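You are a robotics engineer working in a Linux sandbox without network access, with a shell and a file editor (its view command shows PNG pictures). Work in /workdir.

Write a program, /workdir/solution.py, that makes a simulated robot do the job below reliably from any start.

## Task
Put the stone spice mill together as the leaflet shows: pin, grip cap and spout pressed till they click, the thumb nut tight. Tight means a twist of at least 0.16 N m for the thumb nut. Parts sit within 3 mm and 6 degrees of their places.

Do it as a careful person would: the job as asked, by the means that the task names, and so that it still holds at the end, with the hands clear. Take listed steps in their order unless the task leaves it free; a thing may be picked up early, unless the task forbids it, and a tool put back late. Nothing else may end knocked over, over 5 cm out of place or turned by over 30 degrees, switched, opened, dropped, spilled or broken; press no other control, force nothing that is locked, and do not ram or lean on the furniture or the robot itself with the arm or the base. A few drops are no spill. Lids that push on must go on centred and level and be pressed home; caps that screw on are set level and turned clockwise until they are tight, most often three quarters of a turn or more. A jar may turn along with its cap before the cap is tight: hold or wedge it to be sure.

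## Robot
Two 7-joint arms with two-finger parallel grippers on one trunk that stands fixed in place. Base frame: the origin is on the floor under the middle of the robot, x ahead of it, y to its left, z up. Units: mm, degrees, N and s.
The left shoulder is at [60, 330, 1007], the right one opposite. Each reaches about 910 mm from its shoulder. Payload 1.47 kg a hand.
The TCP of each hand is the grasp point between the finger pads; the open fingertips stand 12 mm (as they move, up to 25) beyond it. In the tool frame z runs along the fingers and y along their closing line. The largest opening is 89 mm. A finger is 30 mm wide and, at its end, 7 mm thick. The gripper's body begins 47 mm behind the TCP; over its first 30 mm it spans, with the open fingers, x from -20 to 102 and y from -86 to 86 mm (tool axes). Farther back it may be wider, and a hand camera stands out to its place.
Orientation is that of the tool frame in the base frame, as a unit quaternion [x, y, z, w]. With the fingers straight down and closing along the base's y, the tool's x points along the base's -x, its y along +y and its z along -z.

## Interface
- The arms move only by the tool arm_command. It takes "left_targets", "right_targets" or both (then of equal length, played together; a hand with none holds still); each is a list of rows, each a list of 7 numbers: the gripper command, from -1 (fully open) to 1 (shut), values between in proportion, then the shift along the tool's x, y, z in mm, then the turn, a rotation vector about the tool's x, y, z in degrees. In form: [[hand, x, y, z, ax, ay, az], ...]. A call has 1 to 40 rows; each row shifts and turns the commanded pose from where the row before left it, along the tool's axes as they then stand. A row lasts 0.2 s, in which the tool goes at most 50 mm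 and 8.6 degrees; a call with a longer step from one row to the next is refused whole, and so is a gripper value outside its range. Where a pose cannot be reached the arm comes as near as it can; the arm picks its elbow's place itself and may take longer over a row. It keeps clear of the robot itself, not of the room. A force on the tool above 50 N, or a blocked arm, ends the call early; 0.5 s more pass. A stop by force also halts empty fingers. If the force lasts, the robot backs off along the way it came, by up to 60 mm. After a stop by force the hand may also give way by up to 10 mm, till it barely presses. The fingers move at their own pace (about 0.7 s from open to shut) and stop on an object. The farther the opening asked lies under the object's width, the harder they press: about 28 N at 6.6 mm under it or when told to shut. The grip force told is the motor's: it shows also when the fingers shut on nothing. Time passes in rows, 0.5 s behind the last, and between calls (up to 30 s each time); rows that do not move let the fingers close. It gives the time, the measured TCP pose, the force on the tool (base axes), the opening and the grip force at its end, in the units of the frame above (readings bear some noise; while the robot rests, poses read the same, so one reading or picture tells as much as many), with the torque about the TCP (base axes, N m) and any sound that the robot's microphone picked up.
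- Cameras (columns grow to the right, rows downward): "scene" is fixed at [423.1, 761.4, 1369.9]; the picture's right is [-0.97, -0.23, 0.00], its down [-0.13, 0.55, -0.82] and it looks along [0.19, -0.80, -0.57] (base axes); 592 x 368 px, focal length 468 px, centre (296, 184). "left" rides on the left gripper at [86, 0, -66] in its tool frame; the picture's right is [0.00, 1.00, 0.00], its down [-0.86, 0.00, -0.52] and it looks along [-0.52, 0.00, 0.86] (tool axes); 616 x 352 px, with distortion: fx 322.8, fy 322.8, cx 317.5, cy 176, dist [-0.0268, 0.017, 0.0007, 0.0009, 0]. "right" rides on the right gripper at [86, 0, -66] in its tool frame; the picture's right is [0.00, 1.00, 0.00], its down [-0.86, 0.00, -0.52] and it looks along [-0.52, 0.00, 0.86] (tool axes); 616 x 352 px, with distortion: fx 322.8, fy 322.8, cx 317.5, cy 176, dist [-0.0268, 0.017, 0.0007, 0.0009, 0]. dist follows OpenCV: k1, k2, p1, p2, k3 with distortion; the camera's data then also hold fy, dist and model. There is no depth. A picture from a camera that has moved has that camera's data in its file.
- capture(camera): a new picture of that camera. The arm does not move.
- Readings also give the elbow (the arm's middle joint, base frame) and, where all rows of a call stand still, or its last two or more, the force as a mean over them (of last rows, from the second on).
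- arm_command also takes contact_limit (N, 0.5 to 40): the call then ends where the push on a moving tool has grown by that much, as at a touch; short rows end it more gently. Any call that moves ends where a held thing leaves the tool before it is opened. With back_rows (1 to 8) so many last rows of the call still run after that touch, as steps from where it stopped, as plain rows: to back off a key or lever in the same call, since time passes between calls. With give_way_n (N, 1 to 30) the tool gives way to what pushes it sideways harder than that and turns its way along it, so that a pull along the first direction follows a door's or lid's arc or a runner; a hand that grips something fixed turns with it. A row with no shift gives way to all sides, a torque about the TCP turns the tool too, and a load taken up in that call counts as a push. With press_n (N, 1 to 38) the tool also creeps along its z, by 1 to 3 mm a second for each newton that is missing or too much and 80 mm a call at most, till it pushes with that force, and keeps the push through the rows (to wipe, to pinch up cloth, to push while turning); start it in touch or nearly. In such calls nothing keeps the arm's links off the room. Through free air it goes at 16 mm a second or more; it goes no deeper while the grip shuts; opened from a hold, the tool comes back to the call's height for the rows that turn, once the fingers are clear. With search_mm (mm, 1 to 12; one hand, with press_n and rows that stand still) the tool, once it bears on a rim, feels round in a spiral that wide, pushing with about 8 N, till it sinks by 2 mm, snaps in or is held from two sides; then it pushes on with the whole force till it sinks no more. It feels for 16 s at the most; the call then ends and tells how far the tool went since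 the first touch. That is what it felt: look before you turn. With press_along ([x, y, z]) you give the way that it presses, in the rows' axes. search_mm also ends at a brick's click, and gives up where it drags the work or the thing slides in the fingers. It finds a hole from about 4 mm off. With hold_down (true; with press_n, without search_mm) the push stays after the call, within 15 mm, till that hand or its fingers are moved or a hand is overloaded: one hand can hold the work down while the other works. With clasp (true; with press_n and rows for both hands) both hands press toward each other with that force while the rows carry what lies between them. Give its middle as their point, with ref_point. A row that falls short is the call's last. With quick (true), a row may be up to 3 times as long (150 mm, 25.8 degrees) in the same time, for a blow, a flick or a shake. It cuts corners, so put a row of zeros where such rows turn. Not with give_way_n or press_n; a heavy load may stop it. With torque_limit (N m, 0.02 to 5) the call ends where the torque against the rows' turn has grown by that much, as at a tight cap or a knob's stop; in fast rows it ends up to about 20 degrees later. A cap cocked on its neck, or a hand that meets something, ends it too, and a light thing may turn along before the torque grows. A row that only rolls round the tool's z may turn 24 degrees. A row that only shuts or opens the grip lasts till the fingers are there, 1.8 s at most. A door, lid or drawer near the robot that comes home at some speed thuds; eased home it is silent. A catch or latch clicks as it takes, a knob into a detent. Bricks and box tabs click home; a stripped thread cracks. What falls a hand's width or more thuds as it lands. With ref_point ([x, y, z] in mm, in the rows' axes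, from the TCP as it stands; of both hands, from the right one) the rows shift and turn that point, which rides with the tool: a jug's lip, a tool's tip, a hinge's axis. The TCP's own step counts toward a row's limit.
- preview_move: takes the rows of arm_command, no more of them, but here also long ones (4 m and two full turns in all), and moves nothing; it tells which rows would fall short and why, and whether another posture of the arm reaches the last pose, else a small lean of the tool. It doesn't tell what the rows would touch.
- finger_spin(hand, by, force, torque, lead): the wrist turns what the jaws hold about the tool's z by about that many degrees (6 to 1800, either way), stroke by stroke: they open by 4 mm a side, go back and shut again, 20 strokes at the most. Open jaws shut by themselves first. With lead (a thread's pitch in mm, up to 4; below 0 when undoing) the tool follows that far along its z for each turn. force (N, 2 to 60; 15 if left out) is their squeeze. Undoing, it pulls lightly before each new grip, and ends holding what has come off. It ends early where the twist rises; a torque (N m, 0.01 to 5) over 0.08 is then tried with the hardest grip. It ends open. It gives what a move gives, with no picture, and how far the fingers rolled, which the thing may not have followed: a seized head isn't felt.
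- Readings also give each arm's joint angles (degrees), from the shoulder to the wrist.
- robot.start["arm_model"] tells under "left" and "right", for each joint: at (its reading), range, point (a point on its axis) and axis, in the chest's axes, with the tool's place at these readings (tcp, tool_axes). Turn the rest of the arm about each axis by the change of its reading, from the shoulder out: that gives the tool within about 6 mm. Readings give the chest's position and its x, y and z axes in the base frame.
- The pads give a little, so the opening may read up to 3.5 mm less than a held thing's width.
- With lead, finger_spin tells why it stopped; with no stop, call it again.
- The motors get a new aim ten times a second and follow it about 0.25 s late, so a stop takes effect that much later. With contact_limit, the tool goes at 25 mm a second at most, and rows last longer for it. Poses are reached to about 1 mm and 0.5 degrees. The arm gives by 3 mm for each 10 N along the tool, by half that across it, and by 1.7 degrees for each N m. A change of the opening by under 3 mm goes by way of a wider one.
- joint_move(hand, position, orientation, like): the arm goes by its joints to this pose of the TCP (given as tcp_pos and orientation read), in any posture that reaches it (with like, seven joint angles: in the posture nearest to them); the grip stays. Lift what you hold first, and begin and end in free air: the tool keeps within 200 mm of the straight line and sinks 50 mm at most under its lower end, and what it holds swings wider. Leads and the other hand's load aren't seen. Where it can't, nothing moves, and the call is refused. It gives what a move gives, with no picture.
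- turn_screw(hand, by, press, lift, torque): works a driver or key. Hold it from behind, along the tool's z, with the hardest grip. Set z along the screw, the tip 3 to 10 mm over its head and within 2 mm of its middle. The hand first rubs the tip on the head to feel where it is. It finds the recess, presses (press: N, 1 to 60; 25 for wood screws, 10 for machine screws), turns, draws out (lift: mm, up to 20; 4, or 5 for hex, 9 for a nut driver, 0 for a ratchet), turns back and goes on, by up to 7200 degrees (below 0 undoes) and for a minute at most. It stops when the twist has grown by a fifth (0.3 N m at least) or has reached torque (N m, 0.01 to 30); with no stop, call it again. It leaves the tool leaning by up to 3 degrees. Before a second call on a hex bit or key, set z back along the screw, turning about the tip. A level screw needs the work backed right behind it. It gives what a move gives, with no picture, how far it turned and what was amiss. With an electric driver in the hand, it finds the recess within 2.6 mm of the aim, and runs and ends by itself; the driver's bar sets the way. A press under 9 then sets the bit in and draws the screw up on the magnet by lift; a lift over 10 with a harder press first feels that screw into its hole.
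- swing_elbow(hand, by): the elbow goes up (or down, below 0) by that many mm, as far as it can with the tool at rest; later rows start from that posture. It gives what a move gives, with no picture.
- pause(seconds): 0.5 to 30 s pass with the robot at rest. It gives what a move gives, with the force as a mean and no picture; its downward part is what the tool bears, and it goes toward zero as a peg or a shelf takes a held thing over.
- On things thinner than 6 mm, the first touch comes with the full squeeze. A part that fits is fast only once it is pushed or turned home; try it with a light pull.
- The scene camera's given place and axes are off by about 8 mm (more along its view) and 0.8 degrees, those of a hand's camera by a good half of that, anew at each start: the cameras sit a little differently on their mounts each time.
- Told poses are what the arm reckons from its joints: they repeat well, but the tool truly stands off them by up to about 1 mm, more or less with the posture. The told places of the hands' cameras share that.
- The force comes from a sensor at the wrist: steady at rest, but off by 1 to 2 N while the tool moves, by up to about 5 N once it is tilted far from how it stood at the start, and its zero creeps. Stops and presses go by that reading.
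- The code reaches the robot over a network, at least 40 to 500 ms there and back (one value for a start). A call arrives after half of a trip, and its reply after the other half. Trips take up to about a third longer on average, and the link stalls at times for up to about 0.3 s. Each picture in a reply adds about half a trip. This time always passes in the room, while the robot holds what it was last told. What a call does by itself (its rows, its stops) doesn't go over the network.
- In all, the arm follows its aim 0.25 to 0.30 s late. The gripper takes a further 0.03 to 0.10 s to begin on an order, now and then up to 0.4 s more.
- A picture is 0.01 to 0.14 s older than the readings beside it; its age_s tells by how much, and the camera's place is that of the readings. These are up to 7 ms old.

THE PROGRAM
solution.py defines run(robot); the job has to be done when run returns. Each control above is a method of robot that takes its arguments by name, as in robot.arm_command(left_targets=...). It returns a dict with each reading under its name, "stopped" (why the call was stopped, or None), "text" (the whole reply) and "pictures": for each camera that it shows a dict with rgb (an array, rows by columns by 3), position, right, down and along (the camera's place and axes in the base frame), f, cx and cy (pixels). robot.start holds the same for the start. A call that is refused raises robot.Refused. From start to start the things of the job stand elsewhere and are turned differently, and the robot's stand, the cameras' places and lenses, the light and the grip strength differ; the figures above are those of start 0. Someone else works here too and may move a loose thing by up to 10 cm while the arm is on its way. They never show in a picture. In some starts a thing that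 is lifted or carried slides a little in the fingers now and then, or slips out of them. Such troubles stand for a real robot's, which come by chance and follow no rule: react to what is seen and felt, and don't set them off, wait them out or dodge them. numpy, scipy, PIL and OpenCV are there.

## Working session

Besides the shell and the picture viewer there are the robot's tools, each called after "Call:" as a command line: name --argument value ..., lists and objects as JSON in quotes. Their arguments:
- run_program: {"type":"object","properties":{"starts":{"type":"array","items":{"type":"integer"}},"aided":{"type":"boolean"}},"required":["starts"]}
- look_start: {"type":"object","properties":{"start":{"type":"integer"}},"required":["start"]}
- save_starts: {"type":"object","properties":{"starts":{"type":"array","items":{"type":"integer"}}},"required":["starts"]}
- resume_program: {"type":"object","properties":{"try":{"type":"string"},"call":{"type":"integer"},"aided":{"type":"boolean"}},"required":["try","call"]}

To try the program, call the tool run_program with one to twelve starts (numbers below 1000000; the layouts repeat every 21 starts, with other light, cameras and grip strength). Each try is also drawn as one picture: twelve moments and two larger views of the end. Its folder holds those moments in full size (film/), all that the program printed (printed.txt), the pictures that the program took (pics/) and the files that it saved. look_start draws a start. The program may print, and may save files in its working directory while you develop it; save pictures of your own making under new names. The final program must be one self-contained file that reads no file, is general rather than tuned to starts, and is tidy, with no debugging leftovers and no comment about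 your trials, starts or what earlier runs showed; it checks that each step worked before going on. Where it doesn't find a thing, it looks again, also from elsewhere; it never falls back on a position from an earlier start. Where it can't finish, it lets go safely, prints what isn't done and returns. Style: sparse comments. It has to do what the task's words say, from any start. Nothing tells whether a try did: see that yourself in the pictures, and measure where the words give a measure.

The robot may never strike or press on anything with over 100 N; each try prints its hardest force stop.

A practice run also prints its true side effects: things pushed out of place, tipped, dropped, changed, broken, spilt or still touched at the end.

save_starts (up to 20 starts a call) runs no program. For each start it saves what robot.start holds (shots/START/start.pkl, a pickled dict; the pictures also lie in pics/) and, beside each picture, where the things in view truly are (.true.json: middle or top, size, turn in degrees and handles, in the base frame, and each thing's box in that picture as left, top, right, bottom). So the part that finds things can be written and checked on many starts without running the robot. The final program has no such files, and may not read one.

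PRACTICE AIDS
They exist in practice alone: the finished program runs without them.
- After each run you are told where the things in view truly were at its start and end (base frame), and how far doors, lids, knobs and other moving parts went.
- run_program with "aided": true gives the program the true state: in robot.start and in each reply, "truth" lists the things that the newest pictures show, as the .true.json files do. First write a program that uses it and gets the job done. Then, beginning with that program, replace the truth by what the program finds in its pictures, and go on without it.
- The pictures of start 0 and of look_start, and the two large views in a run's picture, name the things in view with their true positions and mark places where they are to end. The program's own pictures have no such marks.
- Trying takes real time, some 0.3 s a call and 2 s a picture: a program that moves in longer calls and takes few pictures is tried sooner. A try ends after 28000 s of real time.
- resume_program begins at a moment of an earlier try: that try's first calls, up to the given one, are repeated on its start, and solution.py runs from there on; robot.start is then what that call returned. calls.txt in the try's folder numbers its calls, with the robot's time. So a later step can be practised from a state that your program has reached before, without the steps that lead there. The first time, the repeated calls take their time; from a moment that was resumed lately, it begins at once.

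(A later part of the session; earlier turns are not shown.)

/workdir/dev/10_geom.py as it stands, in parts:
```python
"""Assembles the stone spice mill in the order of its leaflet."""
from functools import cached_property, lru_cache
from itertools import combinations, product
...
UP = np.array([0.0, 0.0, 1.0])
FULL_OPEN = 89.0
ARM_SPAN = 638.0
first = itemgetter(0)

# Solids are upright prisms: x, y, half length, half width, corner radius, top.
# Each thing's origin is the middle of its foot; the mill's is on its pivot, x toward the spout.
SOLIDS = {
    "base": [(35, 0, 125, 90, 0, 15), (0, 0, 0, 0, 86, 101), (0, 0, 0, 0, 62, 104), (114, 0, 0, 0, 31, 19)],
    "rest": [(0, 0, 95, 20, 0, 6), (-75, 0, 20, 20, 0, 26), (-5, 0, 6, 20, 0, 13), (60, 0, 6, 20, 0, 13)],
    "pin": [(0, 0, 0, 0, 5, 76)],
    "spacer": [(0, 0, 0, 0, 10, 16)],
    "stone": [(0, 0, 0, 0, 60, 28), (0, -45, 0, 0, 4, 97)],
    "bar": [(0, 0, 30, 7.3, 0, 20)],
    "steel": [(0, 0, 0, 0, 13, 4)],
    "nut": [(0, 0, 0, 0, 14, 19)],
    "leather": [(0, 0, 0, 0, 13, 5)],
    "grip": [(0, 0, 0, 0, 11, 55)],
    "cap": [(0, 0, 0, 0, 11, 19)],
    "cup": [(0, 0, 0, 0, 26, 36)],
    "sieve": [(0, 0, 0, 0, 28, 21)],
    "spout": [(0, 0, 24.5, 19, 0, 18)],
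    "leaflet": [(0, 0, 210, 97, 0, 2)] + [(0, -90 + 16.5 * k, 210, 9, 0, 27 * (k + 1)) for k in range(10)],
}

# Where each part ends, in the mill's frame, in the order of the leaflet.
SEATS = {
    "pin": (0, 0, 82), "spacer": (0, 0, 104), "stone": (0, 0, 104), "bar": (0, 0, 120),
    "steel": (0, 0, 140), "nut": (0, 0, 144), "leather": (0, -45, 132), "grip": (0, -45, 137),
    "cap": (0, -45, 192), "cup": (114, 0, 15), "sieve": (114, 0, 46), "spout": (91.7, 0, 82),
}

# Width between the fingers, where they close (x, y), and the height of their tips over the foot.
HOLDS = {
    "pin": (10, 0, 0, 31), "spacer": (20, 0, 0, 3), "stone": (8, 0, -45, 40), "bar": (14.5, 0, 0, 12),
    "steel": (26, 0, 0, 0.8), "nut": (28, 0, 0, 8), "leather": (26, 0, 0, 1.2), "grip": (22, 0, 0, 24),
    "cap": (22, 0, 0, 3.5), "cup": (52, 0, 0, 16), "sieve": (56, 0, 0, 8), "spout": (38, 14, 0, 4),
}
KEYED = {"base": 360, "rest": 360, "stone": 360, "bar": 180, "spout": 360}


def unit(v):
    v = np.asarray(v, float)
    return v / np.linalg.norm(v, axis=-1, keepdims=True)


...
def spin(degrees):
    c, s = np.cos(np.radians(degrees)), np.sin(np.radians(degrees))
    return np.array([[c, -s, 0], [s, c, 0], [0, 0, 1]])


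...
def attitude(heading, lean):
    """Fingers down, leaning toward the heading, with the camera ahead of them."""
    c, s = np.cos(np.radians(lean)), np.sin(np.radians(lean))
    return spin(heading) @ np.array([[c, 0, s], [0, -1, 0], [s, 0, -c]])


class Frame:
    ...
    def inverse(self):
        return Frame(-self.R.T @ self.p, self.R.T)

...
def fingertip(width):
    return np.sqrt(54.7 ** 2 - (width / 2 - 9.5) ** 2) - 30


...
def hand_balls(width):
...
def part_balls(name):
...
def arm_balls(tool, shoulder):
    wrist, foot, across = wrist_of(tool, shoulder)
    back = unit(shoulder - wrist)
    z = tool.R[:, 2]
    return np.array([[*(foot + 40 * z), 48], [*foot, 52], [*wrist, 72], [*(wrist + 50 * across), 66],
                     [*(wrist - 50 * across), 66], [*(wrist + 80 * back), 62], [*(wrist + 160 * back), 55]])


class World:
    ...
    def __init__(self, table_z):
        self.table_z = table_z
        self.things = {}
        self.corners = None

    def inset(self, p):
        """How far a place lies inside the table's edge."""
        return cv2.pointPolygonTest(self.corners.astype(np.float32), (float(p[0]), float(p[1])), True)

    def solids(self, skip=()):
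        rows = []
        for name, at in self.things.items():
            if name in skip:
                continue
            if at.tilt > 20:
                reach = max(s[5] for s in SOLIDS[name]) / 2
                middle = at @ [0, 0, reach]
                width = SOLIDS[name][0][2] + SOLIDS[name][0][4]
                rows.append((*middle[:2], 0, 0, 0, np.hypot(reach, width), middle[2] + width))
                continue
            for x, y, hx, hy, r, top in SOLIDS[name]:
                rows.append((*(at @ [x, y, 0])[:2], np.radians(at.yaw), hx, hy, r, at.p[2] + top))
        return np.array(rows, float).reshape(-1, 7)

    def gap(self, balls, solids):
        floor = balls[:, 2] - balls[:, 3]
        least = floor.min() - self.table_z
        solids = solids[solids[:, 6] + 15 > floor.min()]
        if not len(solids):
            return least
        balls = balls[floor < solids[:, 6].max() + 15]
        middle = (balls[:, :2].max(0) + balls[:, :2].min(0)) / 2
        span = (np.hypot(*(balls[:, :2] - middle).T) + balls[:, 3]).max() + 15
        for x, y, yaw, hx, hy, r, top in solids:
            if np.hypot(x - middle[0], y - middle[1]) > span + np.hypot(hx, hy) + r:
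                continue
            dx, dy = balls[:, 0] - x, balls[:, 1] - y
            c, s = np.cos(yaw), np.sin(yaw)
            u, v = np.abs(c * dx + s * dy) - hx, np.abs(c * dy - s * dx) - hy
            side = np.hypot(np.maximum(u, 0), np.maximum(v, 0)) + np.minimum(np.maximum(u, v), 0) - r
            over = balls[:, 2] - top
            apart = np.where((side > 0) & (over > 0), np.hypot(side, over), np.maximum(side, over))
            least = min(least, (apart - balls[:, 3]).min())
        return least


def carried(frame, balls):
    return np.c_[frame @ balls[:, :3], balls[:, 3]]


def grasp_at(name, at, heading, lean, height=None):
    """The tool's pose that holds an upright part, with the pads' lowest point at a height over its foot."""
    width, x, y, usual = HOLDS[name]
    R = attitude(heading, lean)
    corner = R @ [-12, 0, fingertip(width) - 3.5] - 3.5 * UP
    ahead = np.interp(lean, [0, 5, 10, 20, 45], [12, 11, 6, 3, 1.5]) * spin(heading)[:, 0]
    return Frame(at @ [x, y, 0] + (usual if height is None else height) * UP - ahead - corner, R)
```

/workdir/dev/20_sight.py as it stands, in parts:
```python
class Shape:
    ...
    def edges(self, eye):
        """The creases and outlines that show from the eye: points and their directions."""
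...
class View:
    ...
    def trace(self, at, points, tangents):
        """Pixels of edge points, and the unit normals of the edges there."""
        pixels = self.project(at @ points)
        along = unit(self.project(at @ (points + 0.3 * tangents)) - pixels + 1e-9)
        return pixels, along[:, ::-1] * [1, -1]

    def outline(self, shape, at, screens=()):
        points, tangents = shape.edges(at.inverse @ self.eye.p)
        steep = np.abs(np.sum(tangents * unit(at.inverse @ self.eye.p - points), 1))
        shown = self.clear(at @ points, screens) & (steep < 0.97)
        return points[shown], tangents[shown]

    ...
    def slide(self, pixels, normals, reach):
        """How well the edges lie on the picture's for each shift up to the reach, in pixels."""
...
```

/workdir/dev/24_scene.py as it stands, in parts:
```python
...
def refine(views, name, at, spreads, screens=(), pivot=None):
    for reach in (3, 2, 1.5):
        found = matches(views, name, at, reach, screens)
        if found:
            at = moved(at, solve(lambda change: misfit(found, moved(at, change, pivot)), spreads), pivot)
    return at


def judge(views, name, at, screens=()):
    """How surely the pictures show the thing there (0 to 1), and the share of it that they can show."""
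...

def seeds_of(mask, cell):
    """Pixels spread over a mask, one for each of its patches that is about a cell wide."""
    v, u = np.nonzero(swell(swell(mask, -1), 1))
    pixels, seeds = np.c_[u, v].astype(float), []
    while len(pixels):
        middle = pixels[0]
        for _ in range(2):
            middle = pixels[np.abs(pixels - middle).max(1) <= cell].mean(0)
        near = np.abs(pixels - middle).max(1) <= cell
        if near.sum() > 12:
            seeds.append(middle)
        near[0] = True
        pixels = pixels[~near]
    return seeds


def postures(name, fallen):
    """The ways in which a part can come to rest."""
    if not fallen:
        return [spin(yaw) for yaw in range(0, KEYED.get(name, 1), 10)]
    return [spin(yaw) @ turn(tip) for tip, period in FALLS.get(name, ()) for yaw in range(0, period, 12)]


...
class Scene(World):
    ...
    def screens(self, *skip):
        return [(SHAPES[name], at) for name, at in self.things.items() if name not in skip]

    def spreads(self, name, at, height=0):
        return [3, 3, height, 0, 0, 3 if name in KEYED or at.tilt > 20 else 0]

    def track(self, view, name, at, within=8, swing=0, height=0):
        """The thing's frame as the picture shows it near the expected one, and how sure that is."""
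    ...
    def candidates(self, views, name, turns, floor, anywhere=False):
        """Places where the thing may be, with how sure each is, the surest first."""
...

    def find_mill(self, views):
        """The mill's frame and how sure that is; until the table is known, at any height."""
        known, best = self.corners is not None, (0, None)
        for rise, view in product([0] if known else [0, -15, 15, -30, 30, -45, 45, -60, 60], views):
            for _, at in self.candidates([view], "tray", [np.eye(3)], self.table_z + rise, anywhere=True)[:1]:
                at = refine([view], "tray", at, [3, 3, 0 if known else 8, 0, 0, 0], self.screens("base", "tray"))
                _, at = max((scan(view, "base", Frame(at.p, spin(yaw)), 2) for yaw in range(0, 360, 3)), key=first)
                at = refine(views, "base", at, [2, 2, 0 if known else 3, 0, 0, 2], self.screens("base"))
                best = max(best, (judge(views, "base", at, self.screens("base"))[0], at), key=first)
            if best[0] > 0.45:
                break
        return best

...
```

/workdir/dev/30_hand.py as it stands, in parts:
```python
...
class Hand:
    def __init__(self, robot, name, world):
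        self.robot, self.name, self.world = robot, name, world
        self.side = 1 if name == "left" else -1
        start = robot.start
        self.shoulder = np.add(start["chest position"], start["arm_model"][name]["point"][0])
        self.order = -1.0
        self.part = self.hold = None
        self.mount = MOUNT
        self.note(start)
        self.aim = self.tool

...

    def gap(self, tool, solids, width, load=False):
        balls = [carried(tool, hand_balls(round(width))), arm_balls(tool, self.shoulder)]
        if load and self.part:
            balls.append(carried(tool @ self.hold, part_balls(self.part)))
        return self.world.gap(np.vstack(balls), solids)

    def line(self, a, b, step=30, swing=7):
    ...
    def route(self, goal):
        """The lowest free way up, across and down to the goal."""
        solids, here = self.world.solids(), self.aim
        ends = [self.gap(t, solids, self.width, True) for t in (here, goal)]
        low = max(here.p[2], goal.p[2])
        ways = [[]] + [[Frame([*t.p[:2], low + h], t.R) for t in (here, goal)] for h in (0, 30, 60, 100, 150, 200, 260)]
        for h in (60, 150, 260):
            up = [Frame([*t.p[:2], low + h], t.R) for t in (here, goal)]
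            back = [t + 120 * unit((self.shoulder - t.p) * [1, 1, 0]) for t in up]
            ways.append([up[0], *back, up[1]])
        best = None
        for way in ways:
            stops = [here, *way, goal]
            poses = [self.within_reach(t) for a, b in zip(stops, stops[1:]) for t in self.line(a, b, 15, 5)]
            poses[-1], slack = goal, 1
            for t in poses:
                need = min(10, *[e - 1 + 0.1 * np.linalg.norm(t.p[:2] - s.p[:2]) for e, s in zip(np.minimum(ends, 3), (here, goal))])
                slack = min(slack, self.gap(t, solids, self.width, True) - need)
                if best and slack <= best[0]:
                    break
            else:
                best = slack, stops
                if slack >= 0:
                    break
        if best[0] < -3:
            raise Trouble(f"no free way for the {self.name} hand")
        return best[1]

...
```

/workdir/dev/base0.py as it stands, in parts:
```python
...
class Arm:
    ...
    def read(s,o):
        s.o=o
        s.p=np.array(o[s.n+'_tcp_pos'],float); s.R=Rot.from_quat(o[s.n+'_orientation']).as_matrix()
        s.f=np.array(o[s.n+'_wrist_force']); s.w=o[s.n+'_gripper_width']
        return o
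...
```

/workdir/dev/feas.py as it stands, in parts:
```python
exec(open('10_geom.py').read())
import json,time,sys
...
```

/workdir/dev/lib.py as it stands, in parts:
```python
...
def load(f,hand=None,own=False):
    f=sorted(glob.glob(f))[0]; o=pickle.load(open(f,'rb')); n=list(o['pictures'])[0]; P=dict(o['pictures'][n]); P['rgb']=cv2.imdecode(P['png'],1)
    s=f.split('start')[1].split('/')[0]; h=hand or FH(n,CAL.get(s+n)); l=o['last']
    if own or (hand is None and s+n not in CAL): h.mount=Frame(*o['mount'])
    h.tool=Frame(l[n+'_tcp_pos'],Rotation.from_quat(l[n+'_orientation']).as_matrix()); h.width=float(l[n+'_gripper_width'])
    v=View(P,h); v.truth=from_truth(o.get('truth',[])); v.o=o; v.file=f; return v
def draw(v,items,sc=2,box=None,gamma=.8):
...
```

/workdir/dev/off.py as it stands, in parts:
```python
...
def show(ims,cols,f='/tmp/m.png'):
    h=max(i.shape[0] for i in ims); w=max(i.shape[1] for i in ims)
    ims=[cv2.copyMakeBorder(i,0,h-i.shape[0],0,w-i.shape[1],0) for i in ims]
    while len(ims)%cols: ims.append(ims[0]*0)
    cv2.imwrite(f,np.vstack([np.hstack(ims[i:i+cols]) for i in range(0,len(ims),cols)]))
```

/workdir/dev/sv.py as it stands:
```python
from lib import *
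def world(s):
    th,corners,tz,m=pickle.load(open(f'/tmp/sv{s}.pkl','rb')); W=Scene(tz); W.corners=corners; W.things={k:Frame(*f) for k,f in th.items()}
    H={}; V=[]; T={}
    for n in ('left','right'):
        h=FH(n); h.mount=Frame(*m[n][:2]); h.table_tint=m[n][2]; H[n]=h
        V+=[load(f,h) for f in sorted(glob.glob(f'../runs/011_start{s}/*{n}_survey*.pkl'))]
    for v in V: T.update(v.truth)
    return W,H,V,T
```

```bash
cd /workdir/dev; export OMP_NUM_THREADS=1; mkdir -p old; cp 10_geom.py 30_hand.py 24_scene.py old/; python3 - <<'E'
s=open('10_geom.py').read()
a=s.index("# Solids are upright"); b=s.index("def unit(v)")
s=s[:a]+'''# Solids are upright prisms: x, y, half length, half width, corner radius, top.
# Each thing's origin is the middle of its foot; the mill's is on its pivot, x toward the spout.
SOLIDS = {
    "base": [(35, 0, 125, 90, 0, 17.5), (0, 0, 0, 0, 86, 100), (0, 0, 0, 0, 62, 104), (118, 0, 0, 0, 31, 22.5)],
    "rest": [(0, 0, 95, 20, 0, 6), (-75, 0, 20, 20, 0, 26), (-5, 0, 6, 20, 0, 13), (60, 0, 6, 20, 0, 13)],
    "pin": [(0, 0, 0, 0, 5, 76)],
    "spacer": [(0, 0, 0, 0, 10, 16)],
    "stone": [(0, 0, 0, 0, 60, 26.5), (0, -45, 0, 0, 4, 97)],
    "bar": [(0, 0, 30, 7.3, 0, 20)],
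    "steel": [(0, 0, 0, 0, 13, 4)],
    "nut": [(0, 0, 0, 0, 13.5, 19)],
    "leather": [(0, 0, 0, 0, 13, 5)],
    "grip": [(0, 0, 0, 0, 11, 55)],
    "cap": [(0, 0, 0, 0, 11, 19)],
    "cup": [(0, 0, 0, 0, 26, 36)],
    "sieve": [(0, 0, 0, 0, 28, 21)],
    "spout": [(0, 0, 24.5, 19, 0, 18)],
    "leaflet": [(0, 12.5 * k, 210, 8, 0, 22 * k + 14) for k in range(13)],
}

# The leaflet's steps: what a part goes on, its place there, and how far it goes down to that place.
SEATS = {
    "pin": ("base", (0, 0, 82), 22), "spacer": ("base", (0, 0, 104), 54), "stone": ("base", (0, 0, 104), 54),
    "bar": ("base", (0, 0, 120), 38), "steel": ("base", (0, 0, 140), 18), "nut": ("base", (0, 0, 152), 6),
    "leather": ("stone", (0, -45, 26.4), 71), "grip": ("stone", (0, -45, 31.2), 66), "cap": ("stone", (0, -45, 87), 10),
    "cup": ("base", (118, 0, 18), 5), "sieve": ("cup", (0, 0, 29.2), 7), "spout": ("base", (90, 0, 82), 18),
}
ON_REST = {"pin": (-75, 0, 5), "steel": (-5, 0, 13), "leather": (60, 0, 13)}
KEYED = {"base": 360, "rest": 360, "stone": 360, "bar": 180, "spout": 360}
TITLES = {
    "pin": "pivot pin", "spacer": "brass spacer", "stone": "top stone", "bar": "drive bar", "steel": "steel washer",
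    "nut": "thumb nut", "leather": "leather washer", "grip": "mill grip", "cap": "grip cap", "cup": "flour cup",
    "sieve": "flour sieve", "spout": "flour spout", "base": "mill", "rest": "parts rest", "leaflet": "leaflet",
}

# Ways to hold a part: its width, the place of the fingertips on it, the headings allowed, and a penalty.
ANY, LENGTHWISE = tuple(range(0, 360, 15)), (0, 180)
HOLDS = {
    "pin": [(10, (0, 0, 31), ANY, 0), (10, (0, 0, 45), ANY, 3)],
    "spacer": [(19.5, (0, 0, 3.5), ANY, 0)],
    "stone": [(8, (0, -45, z), (off, off + 180), abs(off) / 5 + (z > 40)) for z in (38, 55) for off in (0, 8, -8, 15, -15)],
    "bar": [(14.5, (0, 0, 13), LENGTHWISE, 0), (60, (0, 0, 13), (90, 270), 4)],
    "steel": [(26, (0, 0, -2.5), ANY, 0), (26, (0, 0, 1.2), ANY, 0)],
    "nut": [(27, (0, 0, 5), ANY, 0)],
    "leather": [(26, (0, 0, -2.5), ANY, 0), (26, (0, 0, 1.2), ANY, 0)],
    "grip": [(22, (0, 0, 22), ANY, 0), (22, (0, 0, 38), ANY, 2)],
    "cap": [(22, (0, 0, 3.5), ANY, 0)],
    "cup": [(52, (0, 0, 14), ANY, 0), (52, (0, 0, 26), ANY, 2)],
    "sieve": [(56, (0, 0, 8), ANY, 0), (56, (0, 0, 13), ANY, 2)],
    "spout": [(38, (x, 0, z), LENGTHWISE, (x - 8) / 4 + (z > 4)) for x in (8, 13, 18, 22) for z in (4, 9)],
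}


'''+s[b:]
s=s.replace('''            if at.tilt > 20:
''','''            if at.tilt > 20 and name != "leaflet":
''').replace('''rows.append((*(at @ [x, y, 0])[:2], np.radians(at.yaw), hx, hy, r, at.p[2] + top))''','''rows.append((*(at.p + spin(at.yaw) @ [x, y, 0])[:2], np.radians(at.yaw), hx, hy, r, at.p[2] + top))''')
a=s.index("def grasp_at")
s=s[:a]+'''def grasp_at(point, width, heading, lean):
    """The tool's pose whose pads cover the upright line through a point, and reach down to that point."""
    R = attitude(heading, lean)
    corner = R @ [-12, 0, fingertip(width) - 3.5] - 3.5 * UP
    ahead = np.interp(lean, [0, 5, 10, 20, 45], [12, 11, 7, 4, 2]) * spin(heading)[:, 0]
    return Frame(point - ahead - corner, R)
'''
s=s.replace('''    def inset(self, p):
        """How far a place lies inside the table's edge."""
        return cv2.pointPolygonTest(self.corners.astype(np.float32), (float(p[0]), float(p[1])), True)
''','''    def inset(self, points):
        """How far places lie inside the table's edge."""
        sides = (self.corners - np.roll(self.corners, 1, 0))[:2]
        offsets = (np.asarray(points)[..., :2] - self.corners.mean(0)) @ unit(sides).T
        return (np.linalg.norm(sides, axis=1) / 2 - np.abs(offsets)).min(-1)

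    def put(self, name, at):
        """Gives a thing a new frame; what sits on it moves along."""
        if name in self.things:
            change = at @ self.things[name].inverse
            for rider in [part for part, carrier in self.carriers.items() if carrier == name]:
                self.put(rider, change @ self.things[rider])
        self.things[name] = at

    def take(self, name):
        self.carriers.pop(name, None)
        return self.things.pop(name, None)

    def seat(self, name):
        carrier, place, _ = SEATS[name]
        return Frame(self.things[carrier] @ place, self.things["stone" if name == "bar" else carrier].R)
''').replace('''        self.things = {}
''','''        self.things, self.carriers = {}, {}
''')
open('10_geom.py','w').write(s)

s=open('24_scene.py').read()
s=s.replace('''def seeds_of(''','''def twist(views, name, at, angles, screens):
    """The thing turned about its axis by the one of these angles that best fits its edges."""
    def score(frame):
        total = 0
        for view in views:
            points, tangents = view.outline(SHAPES[name], frame, screens)
            telling = np.abs(np.hypot(*points[:, :2].T) - 38) < 17 if name == "stone" else points[:, 2] > 0
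            if telling.any():
                total += view.slide(*view.trace(frame, points[telling], tangents[telling]), 1).max() * telling.sum()
        return total
    return max((at @ Frame(R=spin(angle)) for angle in angles), key=score)


def seeds_of(''')
s=s.replace("return [spin(yaw) for yaw in range(0, KEYED.get(name, 1), 10)]",'return [spin(yaw) for yaw in range(0, 1 if name == "stone" else KEYED.get(name, 1), 10)]')
s=s.replace('''    def find_mill(self, views):''','''    def find(self, views, name):
        """Looks for a loose thing wherever it can stand or lie; tells whether it was found."""
        screens, fits = self.screens(name), [(0, None, None)]
        if name in ON_REST and "rest" in self.things:
            for view in views:
                at, _ = self.track(view, name, Frame(self.things["rest"] @ ON_REST[name]))
                at = refine(views, name, at, self.spreads(name, at), screens)
                if np.linalg.norm(self.things["rest"] @ ON_REST[name] - at.p) < 6:
                    fits.append((2 * judge(views, name, at, screens)[0], at, "rest"))
        for fallen in (False, True):
            turns = postures(name, fallen)
            if turns and max(fits, key=first)[0] < 0.42:
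                fits += [(*fit, None) for fit in self.candidates(views, name, turns, self.table_z)]
        sure, at, carrier = max(fits, key=first)
        LOG("find", name, round(sure, 2), at and at.p.round(1), at and round(at.tilt), carrier)
        if sure < 0.28:
            return False
        if KEYED.get(name) == 360 and at.tilt < 20:
            at = twist(views, name, at, range(0, 360, 3 if name == "stone" else 180), screens)
            at = refine(views, name, at, self.spreads(name, at), screens)
        self.put(name, at)
        self.carriers[name] = carrier
        return True

    def find_mill(self, views):''')
s=s.replace('''        return [(SHAPES[name], at) for name, at in self.things.items() if name not in skip]''','''        return [(SHAPES[name], at) for name, at in self.things.items() if name not in skip]''')
open('24_scene.py','w').write(s)
E
cat > 40_plan.py <<'E'


Grasp = namedtuple("Grasp", "cost hand width tool key")
Landing = namedtuple("Landing", "cost place")
LEANS = (0, 7, 14, 21, 28, 35, 42)
DROPS = {"steel": (0, 4, 8, 12), "leather": (0, 4, 8, 12, 18)}
ROOM_TO_GRASP, ROOM_TO_RELEASE = 14, 9


class Planner:
    """Chooses the hand and its poses so that a part is taken and set down within reach and clear of all else."""

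    def __init__(self, scene, hands):
        self.scene, self.hands = scene, hands

    def rise(self, name, at):
        """How far a part has to be raised there to be in free air."""
        seated = self.scene.things.keys() >= {SEATS[name][0], "stone"} and np.linalg.norm(self.scene.seat(name).p - at.p) < 15
        return 25 + (SEATS[name][2] if seated else 15 * (name == "pin"))

    def grasps(self, name, at, holds=None):
        solids, found = self.scene.solids(), []
        for hand, (index, (width, point, headings, penalty)), lean in product(self.hands, enumerate(holds or HOLDS[name]), LEANS):
            for heading in headings:
                tool = grasp_at(at @ point, width, at.yaw + heading, lean)
                cost = hand.strain(tool, solids, width + ROOM_TO_GRASP, self.rise(name, at)) + penalty + abs(lean - 14) / 10
                if cost < np.inf:
                    found.append(Grasp(cost, hand, width, tool, (hand.name, index, lean, heading * (name in KEYED))))
        return sorted(found, key=first)

    def landing(self, name, hand, hold, width, goal, period=None):
        """The best frame in which the hand lets go of the part at its goal."""
        solids, rise, best = self.scene.solids([name]), self.rise(name, goal), Landing(np.inf, None)
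        seated = goal.p[2] > self.scene.table_z + 5
        for drop in DROPS.get(name, (0,)) if seated else (1.5 * (name in DROPS),):
            if drop / 2 > best.cost:
                break
            places = [Frame(goal.p + drop * UP, goal.R @ spin(yaw)) for yaw in range(0, 360, period or KEYED.get(name, 15))]
            costs = [hand.strain(at @ hold.inverse, solids, width + ROOM_TO_RELEASE, rise - drop) + drop / 2 for at in places]
            best = min(best, *map(Landing, costs, places), key=first)
        return best

    def transfer(self, name, goal):
        """The cost of the best direct way to take the part to the goal, and its grasp."""
        at, best, known = self.scene.things[name], (np.inf, None), {}
        for grasp in self.grasps(name, at):
            if grasp.cost >= best[0]:
                break
            if grasp.key not in known:
                known[grasp.key] = self.landing(name, grasp.hand, grasp.tool.inverse @ at, grasp.width, goal).cost
            best = min(best, (grasp.cost + known[grasp.key], grasp), key=first)
        return best

    def free_spots(self, name, near):
        """Places on the table with room round the part, the roomiest and nearest first."""
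        low, high = self.scene.corners.min(0), self.scene.corners.max(0)
        radius, solids, spots = np.hypot(*SHAPES[name].high[:2]), self.scene.solids([name]), []
        for x, y in product(*(np.arange(a, b, 20) for a, b in zip(low, high))):
            p = np.array([x, y, self.scene.table_z])
            room = min(self.scene.side_gap(p, solids), self.scene.inset(p) + 15) - radius
            far = min(np.linalg.norm((p - hand.shoulder)[:2]) for hand in self.hands)
            if room > 15 and self.scene.inset(p) > radius + 15 and far > 380:
                spots.append((np.linalg.norm(p - near) / 25 + max(0, far - 620) / 4 - min(room, 55), p))
        chosen = []
        for _, p in sorted(spots, key=first):
            if all(np.linalg.norm(p - other) > 70 for other in chosen):
                chosen.append(p)
        return chosen

    def onward(self, name, at, goal):
        """What the direct way to the goal would cost if the part stood in that frame."""
        before, self.scene.things[name] = self.scene.things[name], at
        cost = self.transfer(name, goal)[0]
        self.scene.things[name] = before
        return cost

    def relay(self, name, goal):
        """The cheapest way by a stop on the table: its cost, the first grasp and the stop."""
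        best = np.inf, None, None
        for spot in self.free_spots(name, (self.scene.things[name].p + goal.p) / 2)[:8]:
            for yaw in range(0, KEYED.get(name, 1), 30):
                stop = Frame(spot, spin(yaw))
                cost = self.onward(name, stop, goal)
                if cost < best[0]:
                    first_leg, grasp = self.transfer(name, stop)
                    best = min(best, (cost + first_leg, grasp, stop), key=first)
            if best[0] < 30:
                break
        return best

    def drag(self, goal):
        """The cheapest way to slide the stone by its peg to where it can be lifted: cost, grasp and shift."""
        at, best = self.scene.things["stone"], (np.inf, None, None)
        grasps = self.grasps("stone", at, [(8, (0, -45, z), ANY, 0) for z in (38, 55)])
        solids = self.scene.solids(["stone"])
        for distance, direction in product(range(30, 200, 30), range(0, 360, 20)):
            shift = distance * spin(direction)[:, 0]
            way = [at.p + shift * t for t in np.linspace(0.2, 1, 9)]
            room = min(self.scene.side_gap(p, solids) for p in way) - 60
            if distance / 15 > best[0] or room < 8 or self.scene.inset(way[-1]) < 45:
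                continue
            cost = self.onward("stone", at + shift, goal) + distance / 15 + max(0, 20 - room) / 2
            for grasp in grasps[:12] if cost < best[0] else ():
                strain = max(grasp.hand.strain(grasp.tool + shift * t, solids, 8 + ROOM_TO_RELEASE, 0) for t in (0.5, 1))
                best = min(best, (cost + grasp.cost + strain, grasp, shift), key=first)
        return best
E
python3 - <<'E'
s=open('10_geom.py').read()
s=s.replace("from functools import","from collections import namedtuple\nfrom functools import")
a=s.index("    def gap(self, balls, solids):"); b=s.index("def carried")
s=s[:a]+'''    def side_gap(self, point, solids):
        return min((outside(point[None], solid)[0] for solid in solids), default=np.inf)

    def gap(self, balls, solids):
        floor = balls[:, 2] - balls[:, 3]
        least = floor.min() - self.table_z
        solids = solids[solids[:, 6] + 25 > floor.min()]
        if not len(solids):
            return least
        balls = balls[floor < solids[:, 6].max() + 25]
        middle = (balls[:, :2].max(0) + balls[:, :2].min(0)) / 2
        span = (np.hypot(*(balls[:, :2] - middle).T) + balls[:, 3]).max() + 25
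        near = np.hypot(*(solids[:, :2] - middle).T) < span + np.hypot(solids[:, 3], solids[:, 4]) + solids[:, 5]
        for solid in solids[near]:
            side, over = outside(balls, solid), balls[:, 2] - solid[6]
            apart = np.where((side > 0) & (over > 0), np.hypot(side, over), np.maximum(side, over))
            least = min(least, (apart - balls[:, 3]).min())
        return least

    def overhang(self, balls):
        """How deep a hand dips beyond the table's edge, where things stand that are not known."""
        beyond = balls[:, 3] - self.inset(balls)
        return max(0, (np.minimum(1.5 * (beyond - 35), 135) - (balls[:, 2] - balls[:, 3] - self.table_z)).max())


def outside(points, solid):
    """The level distance of points from a prism's side."""
    x, y, yaw, hx, hy, r, _ = solid
    dx, dy, c, s = points[:, 0] - x, points[:, 1] - y, np.cos(yaw), np.sin(yaw)
    u, v = np.abs(c * dx + s * dy) - hx, np.abs(c * dy - s * dx) - hy
    return np.hypot(np.maximum(u, 0), np.maximum(v, 0)) + np.minimum(np.maximum(u, v), 0) - r


'''+s[b:]
open('10_geom.py','w').write(s)
s=open('30_hand.py').read()
s=s.replace('''    def gap(self, tool, solids, width, load=False):
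        balls = [carried(tool, hand_balls(round(width))), arm_balls(tool, self.shoulder)]
        if load and self.part:
            balls.append(carried(tool @ self.hold, part_balls(self.part)))
        return self.world.gap(np.vstack(balls), solids)
''','''    def balls(self, tool, width, load=False):
        balls = [carried(tool, hand_balls(round(min(width, FULL_OPEN)))), arm_balls(tool, self.shoulder)]
        if load and self.part:
            balls.append(carried(tool @ self.hold, part_balls(self.part)))
        return np.vstack(balls)

    def strain(self, tool, solids, width, rise):
        """How awkward a pose is that is reached from straight above; infinite where it cannot be had."""
        bearing, stretch = abs(self.bearing(tool)), max(self.stretch(tool), self.stretch(tool + rise * UP))
        if bearing > 130 or not 250 < stretch < ARM_SPAN + 6:
            return np.inf
        balls = self.balls(tool, width)
        gap = self.world.gap(balls, solids)
        if gap < 1:
            return np.inf
        across = max(0, -self.side * tool.p[1] - 60) / 25
        return (2.5 * max(0, 5 - gap) + self.world.overhang(balls) / 8 + (bearing / 70) ** 2 + across
                + max(0, stretch - 600) / 15 + max(0, stretch - ARM_SPAN) + self.parked / 2)
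''')
s=s.replace("self.gap(t, solids, self.width, True)","self.world.gap(self.balls(t, self.width, True), solids)")
s=s.replace("        self.order = -1.0\n","        self.order, self.parked = -1.0, False\n")
open('30_hand.py','w').write(s)
E
cat > t13.py <<'E'
from sv import *
class PH(Hand):
    def __init__(s,n,W):
        s.name,s.world=n,W; s.side=1 if n=='left' else -1; s.shoulder=np.array([60,330*s.side,1007.]); s.part=None; s.parked=False
def LOG(*a): pass
def desc(g): return f'{g.hand.name[0]} h{g.key[1]} L{g.key[2]} b{g.hand.bearing(g.tool):.0f} c{g.cost:.1f}' if g else '-'
for s in sys.argv[1:]:
    W,H,V,T=world(s); lf=W.things['leaflet']; W.things=dict(T); W.things['leaflet']=lf; W.table_z=730
    P=Planner(W,[PH(n,W) for n in ('left','right')]); out=f'{s}: '; t00=time.time()
    for n in SEATS:
        t0=time.time(); goal=W.seat(n); c,g=P.transfer(n,goal); 
        l=g and P.landing(n,g.hand,g.tool.inverse@W.things[n],g.width,goal)
        out+=f'{n[:4]} {desc(g)} →{c:.0f}'+(f' d{l.place.p[2]-goal.p[2]:.0f}' if n in DROPS and g else '')
        if c>25:
            if n=='stone':
                c,g,sh=P.drag(goal); out+=f' DRAG {c:.0f} {desc(g)} {sh}'
            c,g,st=P.relay(n,goal); out+=f' RELAY {c:.0f} {desc(g)} {st and st.p[:2]}'
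        out+=f' ({time.time()-t0:.0f}s)'*(time.time()-t0>3)+' | '
        W.things[n]=goal-(7.5*UP if n=='nut' else 0)
    print(out,f'{time.time()-t00:.0f}s',flush=True)
E
(python3 t13.py 0 1 3 4 5 8 > /tmp/a.txt 2>&1 &  python3 t13.py 9 10 12 13 15 19 > /tmp/b.txt 2>&1; wait); cat /tmp/a.txt /tmp/b.txt
```

```text
0: pin r h0 L28 b6 c1.4 →2 | spac l h0 L21 b-1 c2.3 →5 | ston l h0 L14 b-55 c0.6 →2 | bar l h1 L7 b-0 c4.7 →7 | stee r h1 L42 b-55 c3.4 →6 d0 | nut r h0 L28 b-7 c1.4 →2 | leat r h1 L28 b34 c1.6 →4 d4 | grip l h0 L14 b7 c0.0 →0 | cap l h0 L14 b17 c1.8 →2 | cup r h0 L42 b6 c2.8 →3 | siev r h0 L14 b6 c0.0 →1 | spou r h6 L0 b22 c5.0 →16 |  6s
1: pin r h0 L14 b-3 c0.0 →0 | spac l h0 L21 b3 c2.3 →5 | ston l h0 L14 b-56 c0.6 →2 | bar - →inf RELAY 17 l h1 L35 b57 c7.5 [650.21 203.68] | stee r h1 L14 b57 c0.7 →3 d4 | nut r h0 L14 b-25 c0.1 →0 | leat r h1 L28 b42 c1.8 →4 d4 | grip - →inf RELAY inf - None (8s) | cap l h0 L21 b-49 c2.5 →3 | cup r h0 L21 b-3 c0.7 →1 | siev r h0 L14 b6 c0.0 →1 | spou r h2 L7 b38 c2.2 →6 |  16s
3: pin r h0 L35 b0 c2.1 →3 | spac l h0 L21 b-2 c2.3 →5 | ston l h9 L35 b43 c8.4 →9 | bar l h1 L7 b-48 c7.0 →12 | stee r h1 L35 b8 c2.8 →6 d0 | nut l h0 L14 b-25 c0.1 →1 | leat l h1 L28 b-43 c3.0 →5 d4 | grip l h0 L14 b-4 c0.0 →0 | cap l h0 L21 b-7 c2.0 →2 | cup r h0 L21 b3 c0.7 →1 | siev l h0 L14 b-0 c0.0 →1 | spou r h6 L28 b24 c5.3 →5 |  9s
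4: pin r h0 L28 b5 c1.4 →1 | spac l h0 L21 b-71 c3.4 →6 | ston - →inf DRAG inf - None RELAY inf - None (5s) | bar l h0 L35 b-2 c3.0 →12 | stee r h1 L42 b-57 c3.5 →6 d0 | nut r h0 L28 b7 c1.4 →1 | leat r h1 L28 b48 c1.9 →4 d4 | grip l h0 L14 b-2 c0.0 →0 | cap l h0 L14 b-7 c1.7 →2 | cup r h0 L21 b-5 c0.7 →1 | siev r h0 L14 b3 c0.0 →1 | spou - →inf RELAY 9 r h0 L14 b-26 c0.1 [ 567.9  -167.13] (7s) |  19s
5: pin r h0 L28 b7 c1.4 →3 | spac l h0 L21 b4 c2.3 →5 | ston l h0 L14 b-72 c1.0 →2 | bar l h1 L7 b66 c5.6 →8 | stee r h0 L42 b-69 c3.8 →8 d0 | nut l h0 L14 b-7 c0.0 →0 | leat r h1 L28 b36 c1.7 →5 d4 | grip l h0 L14 b7 c0.0 →0 | cap l h0 L14 b-6 c1.7 →2 | cup r h0 L21 b-4 c0.7 →1 | siev r h0 L21 b4 c0.7 →1 | spou l h3 L21 b27 c3.8 →7 |  5s
8: pin r h0 L14 b-5 c0.2 →0 | spac l h0 L21 b-16 c2.4 →5 | ston l h0 L21 b-60 c1.4 →2 | bar l h1 L14 b-94 c5.8 →7 | stee r h1 L21 b54 c1.3 →2 d0 | nut r h0 L14 b-45 c0.4 →1 | leat r h1 L28 b39 c1.7 →4 d4 | grip l h0 L14 b6 c0.0 →0 | cap l h0 L14 b-0 c1.7 →2 | cup - →inf RELAY inf - None (8s) | siev - →inf RELAY 15 r h0 L35 b15 c6.7 [648.37 193.94] | spou r h1 L21 b-57 c2.4 →5 |  14s
9: pin r h0 L21 b4 c0.7 →2 | spac l h0 L14 b24 c2.1 →5 | ston l h0 L14 b-62 c0.8 →2 | bar l h1 L7 b20 c4.8 →6 | stee r h1 L42 b-57 c3.5 →6 d0 | nut l h0 L14 b4 c0.0 →0 | leat r h1 L28 b32 c1.6 →5 d4 | grip l h0 L14 b-4 c0.0 →0 | cap l h0 L14 b-1 c1.7 →2 | cup r h0 L42 b-5 c2.8 →3 | siev r h0 L14 b3 c0.0 →0 | spou r h1 L42 b-101 c6.1 →7 |  6s
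10: pin r h0 L21 b1 c0.7 →1 | spac - →inf RELAY inf - None (5s) | ston l h0 L14 b-53 c0.6 →1 | bar l h1 L7 b-20 c4.8 →7 | stee r h1 L42 b-62 c3.6 →4 d0 | nut r h0 L28 b-21 c1.5 →1 | leat r h1 L28 b42 c1.8 →4 d4 | grip l h0 L14 b0 c0.0 →0 | cap l h0 L14 b3 c1.7 →2 | cup r h0 L21 b-2 c0.7 →1 | siev r h0 L14 b-7 c0.0 →1 | spou r h2 L7 b-66 c2.8 →8 |  11s
12: pin r h0 L28 b-3 c1.4 →2 | spac l h0 L21 b17 c2.4 →5 | ston l h0 L14 b-80 c1.3 →2 | bar l h1 L7 b10 c4.7 →7 | stee r h1 L42 b-49 c3.3 →5 d0 | nut l h0 L14 b-12 c0.0 →0 | leat r h1 L28 b41 c1.7 →5 d4 | grip l h0 L14 b-4 c0.0 →0 | cap l h0 L14 b-3 c1.7 →2 | cup r h0 L21 b-2 c0.7 →1 | siev r h0 L14 b-1 c0.0 →0 | spou r h6 L21 b-58 c4.9 →6 |  6s
13: pin r h0 L28 b3 c1.4 →1 | spac r h0 L21 b4 c2.3 →5 | ston - →inf DRAG inf - None RELAY inf - None | bar l h1 L14 b13 c4.0 →5 | stee r h1 L28 b31 c1.6 →2 d0 | nut l h0 L14 b5 c0.0 →0 | leat r h1 L28 b30 c1.6 →5 d4 | grip l h0 L28 b-1 c1.4 →1 | cap l h0 L28 b4 c3.1 →3 | cup l h0 L42 b62 c8.4 →9 | siev l h0 L14 b1 c3.4 →4 | spou l h4 L7 b39 c3.5 →5 |  7s
15: pin r h0 L28 b0 c1.4 →2 | spac l h0 L21 b-3 c2.3 →5 | ston l h0 L42 b-34 c4.4 →5 | bar l h1 L7 b-50 c7.9 →10 | stee r h1 L28 b-7 c1.4 →3 d0 | nut l h0 L14 b33 c0.2 →0 | leat l h1 L28 b-40 c4.1 →6 d4 | grip l h0 L14 b-12 c0.0 →0 | cap l h0 L14 b3 c1.7 →2 | cup r h0 L21 b4 c0.7 →1 | siev r h0 L14 b7 c0.0 →0 | spou l h4 L7 b2 c3.2 →4 |  9s
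19: pin r h0 L14 b5 c0.0 →1 | spac l h0 L21 b-1 c2.3 →5 | ston l h0 L14 b-68 c0.9 →2 | bar l h1 L7 b-18 c4.8 →8 | stee r h1 L42 b-57 c3.5 →4 d0 | nut r h0 L42 b-1 c3.5 →4 | leat r h1 L28 b47 c1.9 →4 d4 | grip l h0 L14 b-7 c0.0 →0 | cap l h0 L14 b3 c1.7 →2 | cup r h0 L21 b5 c0.7 →1 | siev r h0 L14 b4 c0.0 →1 | spou r h4 L7 b112 c5.8 →7 |  6s
```

```bash
cd /workdir/dev; export OMP_NUM_THREADS=1; cat > pw.py <<'E'
from sv import *
class PH(Hand):
    def __init__(s,n,W):
        s.name,s.world=n,W; s.side=1 if n=='left' else -1; s.shoulder=np.array([60,330*s.side,1007.]); s.part=None; s.parked=False
def pworld(s,upto=None):
    W,H,V,T=world(s); lf=W.things['leaflet']; W.things=dict(T); W.things['leaflet']=lf; W.table_z=730
    for n in SEATS:
        if n==upto or upto is None: break
        W.things[n]=W.seat(n)-(7.5*UP if n=='nut' else 0)
    return W,Planner(W,[PH(n,W) for n in ('left','right')]),V
E
cat > t14.py <<'E'
from pw import *
def fine(W,P,name,at,points,w,heads,rise,skip=()):
    out=[]; S=W.solids(skip)
    for h,pt,lean,hd in product(P.hands,points,range(0,52,3),heads):
        t=grasp_at(at@pt,w-10,at.yaw+hd,lean); st=max(h.stretch(t),h.stretch(t+rise*UP))
        if st>646 or abs(h.bearing(t))>150: continue
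        b=h.balls(t,w); g=W.gap(b,S)
        who=min(((W.gap(b,W.solids([k for k in W.things if k!=n])),n) for n in W.things if n not in skip)) if g>-12 else (0,'')
        out.append((round(g,1),h.name[0],pt[2],lean,hd,round(h.bearing(t)),round(st),who[1]))
    for o in sorted(out,reverse=True)[:5]: print('   ',*o)
W,P,V=pworld(1,'grip'); print('1 grip',W.things['leaflet'].p); fine(W,P,'grip',W.things['grip'],[(0,0,38),(0,0,46)],32,range(0,360,5),25)
W,P,V=pworld(10,'spacer'); print('10 spacer',W.things['leaflet'].p); fine(W,P,'spacer',W.things['spacer'],[(0,0,8)],30,range(0,360,5),25)
W,P,V=pworld(8,'cup'); print('8 cup',W.things['leaflet'].p); fine(W,P,'cup',W.seat('cup'),[(0,0,20),(0,0,28)],60,range(0,360,5),20,['cup'])
for s in (4,13):
    W,P,V=pworld(s,'stone'); print(s,'stone src'); fine(W,P,'stone',W.things['stone'],[(0,-45,38),(0,-45,55)],20,[0,8,-8,15,-15,180,172,188,165,195],25)
    print(s,'stone dst'); fine(W,P,'stone',W.seat('stone'),[(0,-45,38),(0,-45,55)],20,[0,8,-8,15,-15,180,172,188,165,195],70,['stone'])
ims=[]
for s,k in ((1,5),(10,2),(8,2),(13,2)):
    W,P,V=pworld(s); ims.append(draw(V[k],[],1))
show(ims,2)
E
python3 t14.py
```

```text
1 grip [848.54 -40.08 730.75]
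    5.0 r 46 51 345 62 646 grip
    5.0 r 46 51 340 57 630 grip
    5.0 r 46 48 340 57 632 grip
    5.0 r 46 45 340 57 635 grip
    5.0 r 38 51 340 57 631 grip
10 spacer [847.27   7.36 730.72]
    -22.8 l 8 24 230 11 644 
    -22.8 l 8 24 225 6 643 
    -22.8 l 8 24 220 1 643 
    -22.8 l 8 24 215 -4 643 
    -25.3 l 8 24 210 -9 644 
8 cup [847.39   7.32 730.39]
    2.2 l 28 12 350 24 645 stone
    2.2 l 28 12 345 19 643 stone
    2.2 l 28 12 340 14 642 stone
    1.0 l 28 12 335 9 641 base
    -1.3 r 28 15 25 8 644 stone
4 stone src
    6.0 l 55 51 195 -26 482 stone
    6.0 l 55 51 188 -34 493 stone
    6.0 l 55 51 180 -42 509 stone
    6.0 l 55 51 172 -50 529 stone
    6.0 l 55 51 165 -57 549 stone
4 stone dst
    20.7 r 55 51 165 45 539 pin
    20.7 l 55 51 15 -51 530 pin
    20.6 r 55 48 165 45 546 pin
    20.6 l 55 48 15 -51 536 pin
    20.5 r 55 45 165 45 553 pin
13 stone src
    6.0 l 55 51 -15 60 635 stone
    6.0 l 55 48 -15 60 636 stone
    6.0 l 55 45 -15 60 639 stone
    6.0 l 55 42 -15 60 641 stone
    6.0 l 55 39 -15 60 644 stone
13 stone dst
    19.8 r 55 45 -15 49 616 pin
    19.8 l 55 45 195 -50 589 pin
    19.7 r 55 48 -15 50 610 pin
    19.7 r 55 42 -15 49 623 pin
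    19.7 r 55 39 -15 49 630 pin
```

View /tmp/m.png

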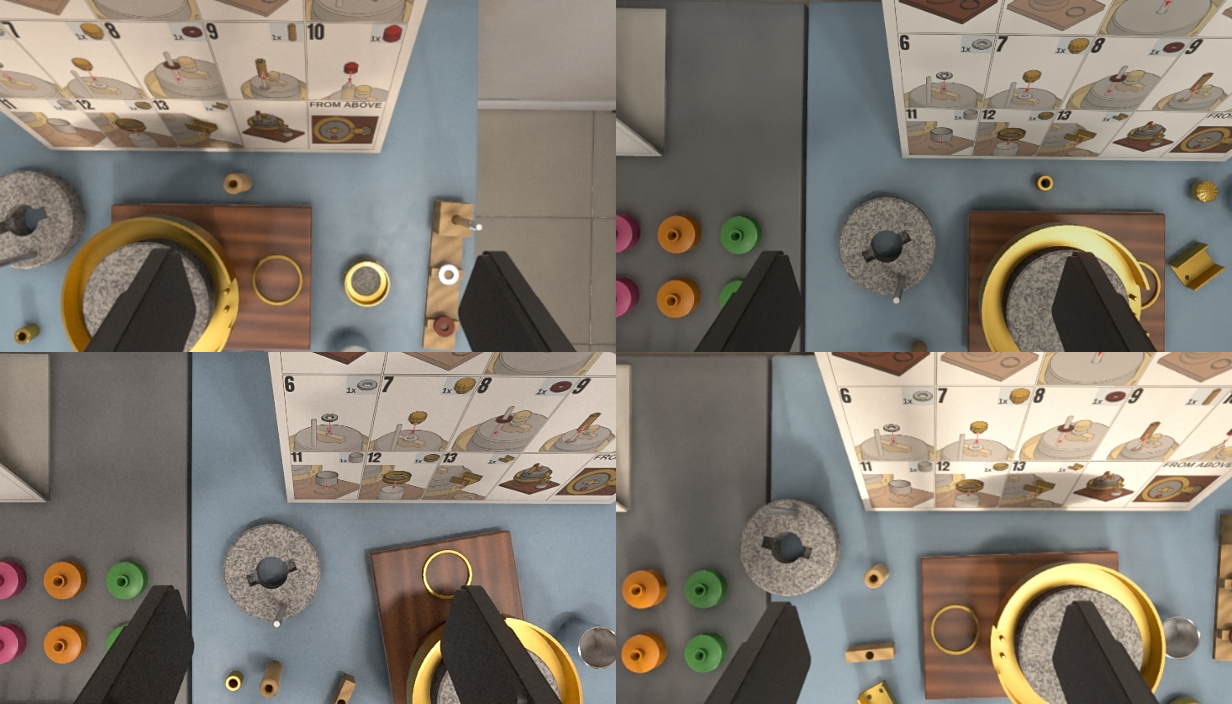

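```bash
cd /workdir; cat runs/*/trace.txt | grep -v '^##' | sed 's/.*\] \[/[/' | sed 's/[0-9.-]\+/N/g' | sort | uniq -c | sort -rn | cut -c1-420 | head -20; grep -h spin runs/010_start11/log.txt | cut -c1-700; python3 - <<'E'
import pickle,glob
o=pickle.load(open(sorted(glob.glob('/workdir/runs/010_start11/*spin*.pkl'))[0],'rb')); print(list(o['last']), list(o))
E
```

```text
    851 []
     14 ["stopped in row N (right hand): the force on the tool changed by as much as was asked; the commanded pose now lies on the row's line, as far along as the tool got"]
      8 ["stopped in row N (left hand): the force on the tool changed by as much as was asked; the commanded pose now lies on the row's line, as far along as the tool got"]
      7 ['the right tool went since the first touch: [N, N, N]', 'stopped in row N (right hand): it sank and bears again, or is held from two sides; the commanded pose is now the measured one']
      4 ['the right tool went since the first touch: [N, N, N]', 'heard: snap', 'stopped in row N (right hand): it sank and bears again, or is held from two sides; the commanded pose is now the measured one']
      3 ['stopped in row N (right hand): the held thing left the tool; the commanded pose is now the measured one']
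      3 ['heard: snap', "stopped in row N (right hand): the force on the tool changed by as much as was asked; the commanded pose now lies on the row's line, as far along as the tool got"]
      2 ['the right tool went since the first touch: [N, N, N]']
      1 ['the left tool went since the first touch: [N, N, N]']
      1 ['the left tool went since the first touch: [N, N, N]', 'stopped in row N (left hand): it sank and bears again, or is held from two sides; the commanded pose is now the measured one']
      1 ['heard: snap']
spin 118.6 [700.6 -72.7 911.7] -150.35711596949233 [ 0.01 -0.02  0.  ] [([703.0, -73.0, 888.0], [879.0, 898.0], -136.0, 0)] ['fingers rolled: 1070.0', 'strokes: 7']
spin 179.0 [700.7 -71.8 909.3] -150.73429675579595 [-0.01  0.01 -0.01] [([703.0, -73.0, 885.0], [876.0, 895.0], 44.0, 0)] ['fingers rolled: 900.0', 'strokes: 6']
spin 211.9 [700.6 -72.1 908.8] -1.3485773037832276 [ 0.03 -0.03  0.  ] [([703.0, -73.0, 884.0], [875.0, 894.0], -167.0, 0)] ['fingers rolled: 195.0', 'strokes: 4', 'stopped: the twist at the wrist rose to the torque asked for']
['stopped', 'text', 'time_s', 'left_tcp_pos', 'left_orientation', 'left_wrist_force', 'left_mean force', 'left_torque', 'left_gripper_width', 'left_grip_force', 'left_joint angles', 'left_elbow', 'right_tcp_pos', 'right_orientation', 'right_wrist_force', 'right_mean force', 'right_torque', 'right_gripper_width', 'right_grip_force', 'right_joint angles', 'right_elbow', 'chest position', 'chest axes', 'fingers rolled', 'strokes'] ['stopped', 'text', 'taken', 'truth', 'pictures', 'last', 'mount']
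```

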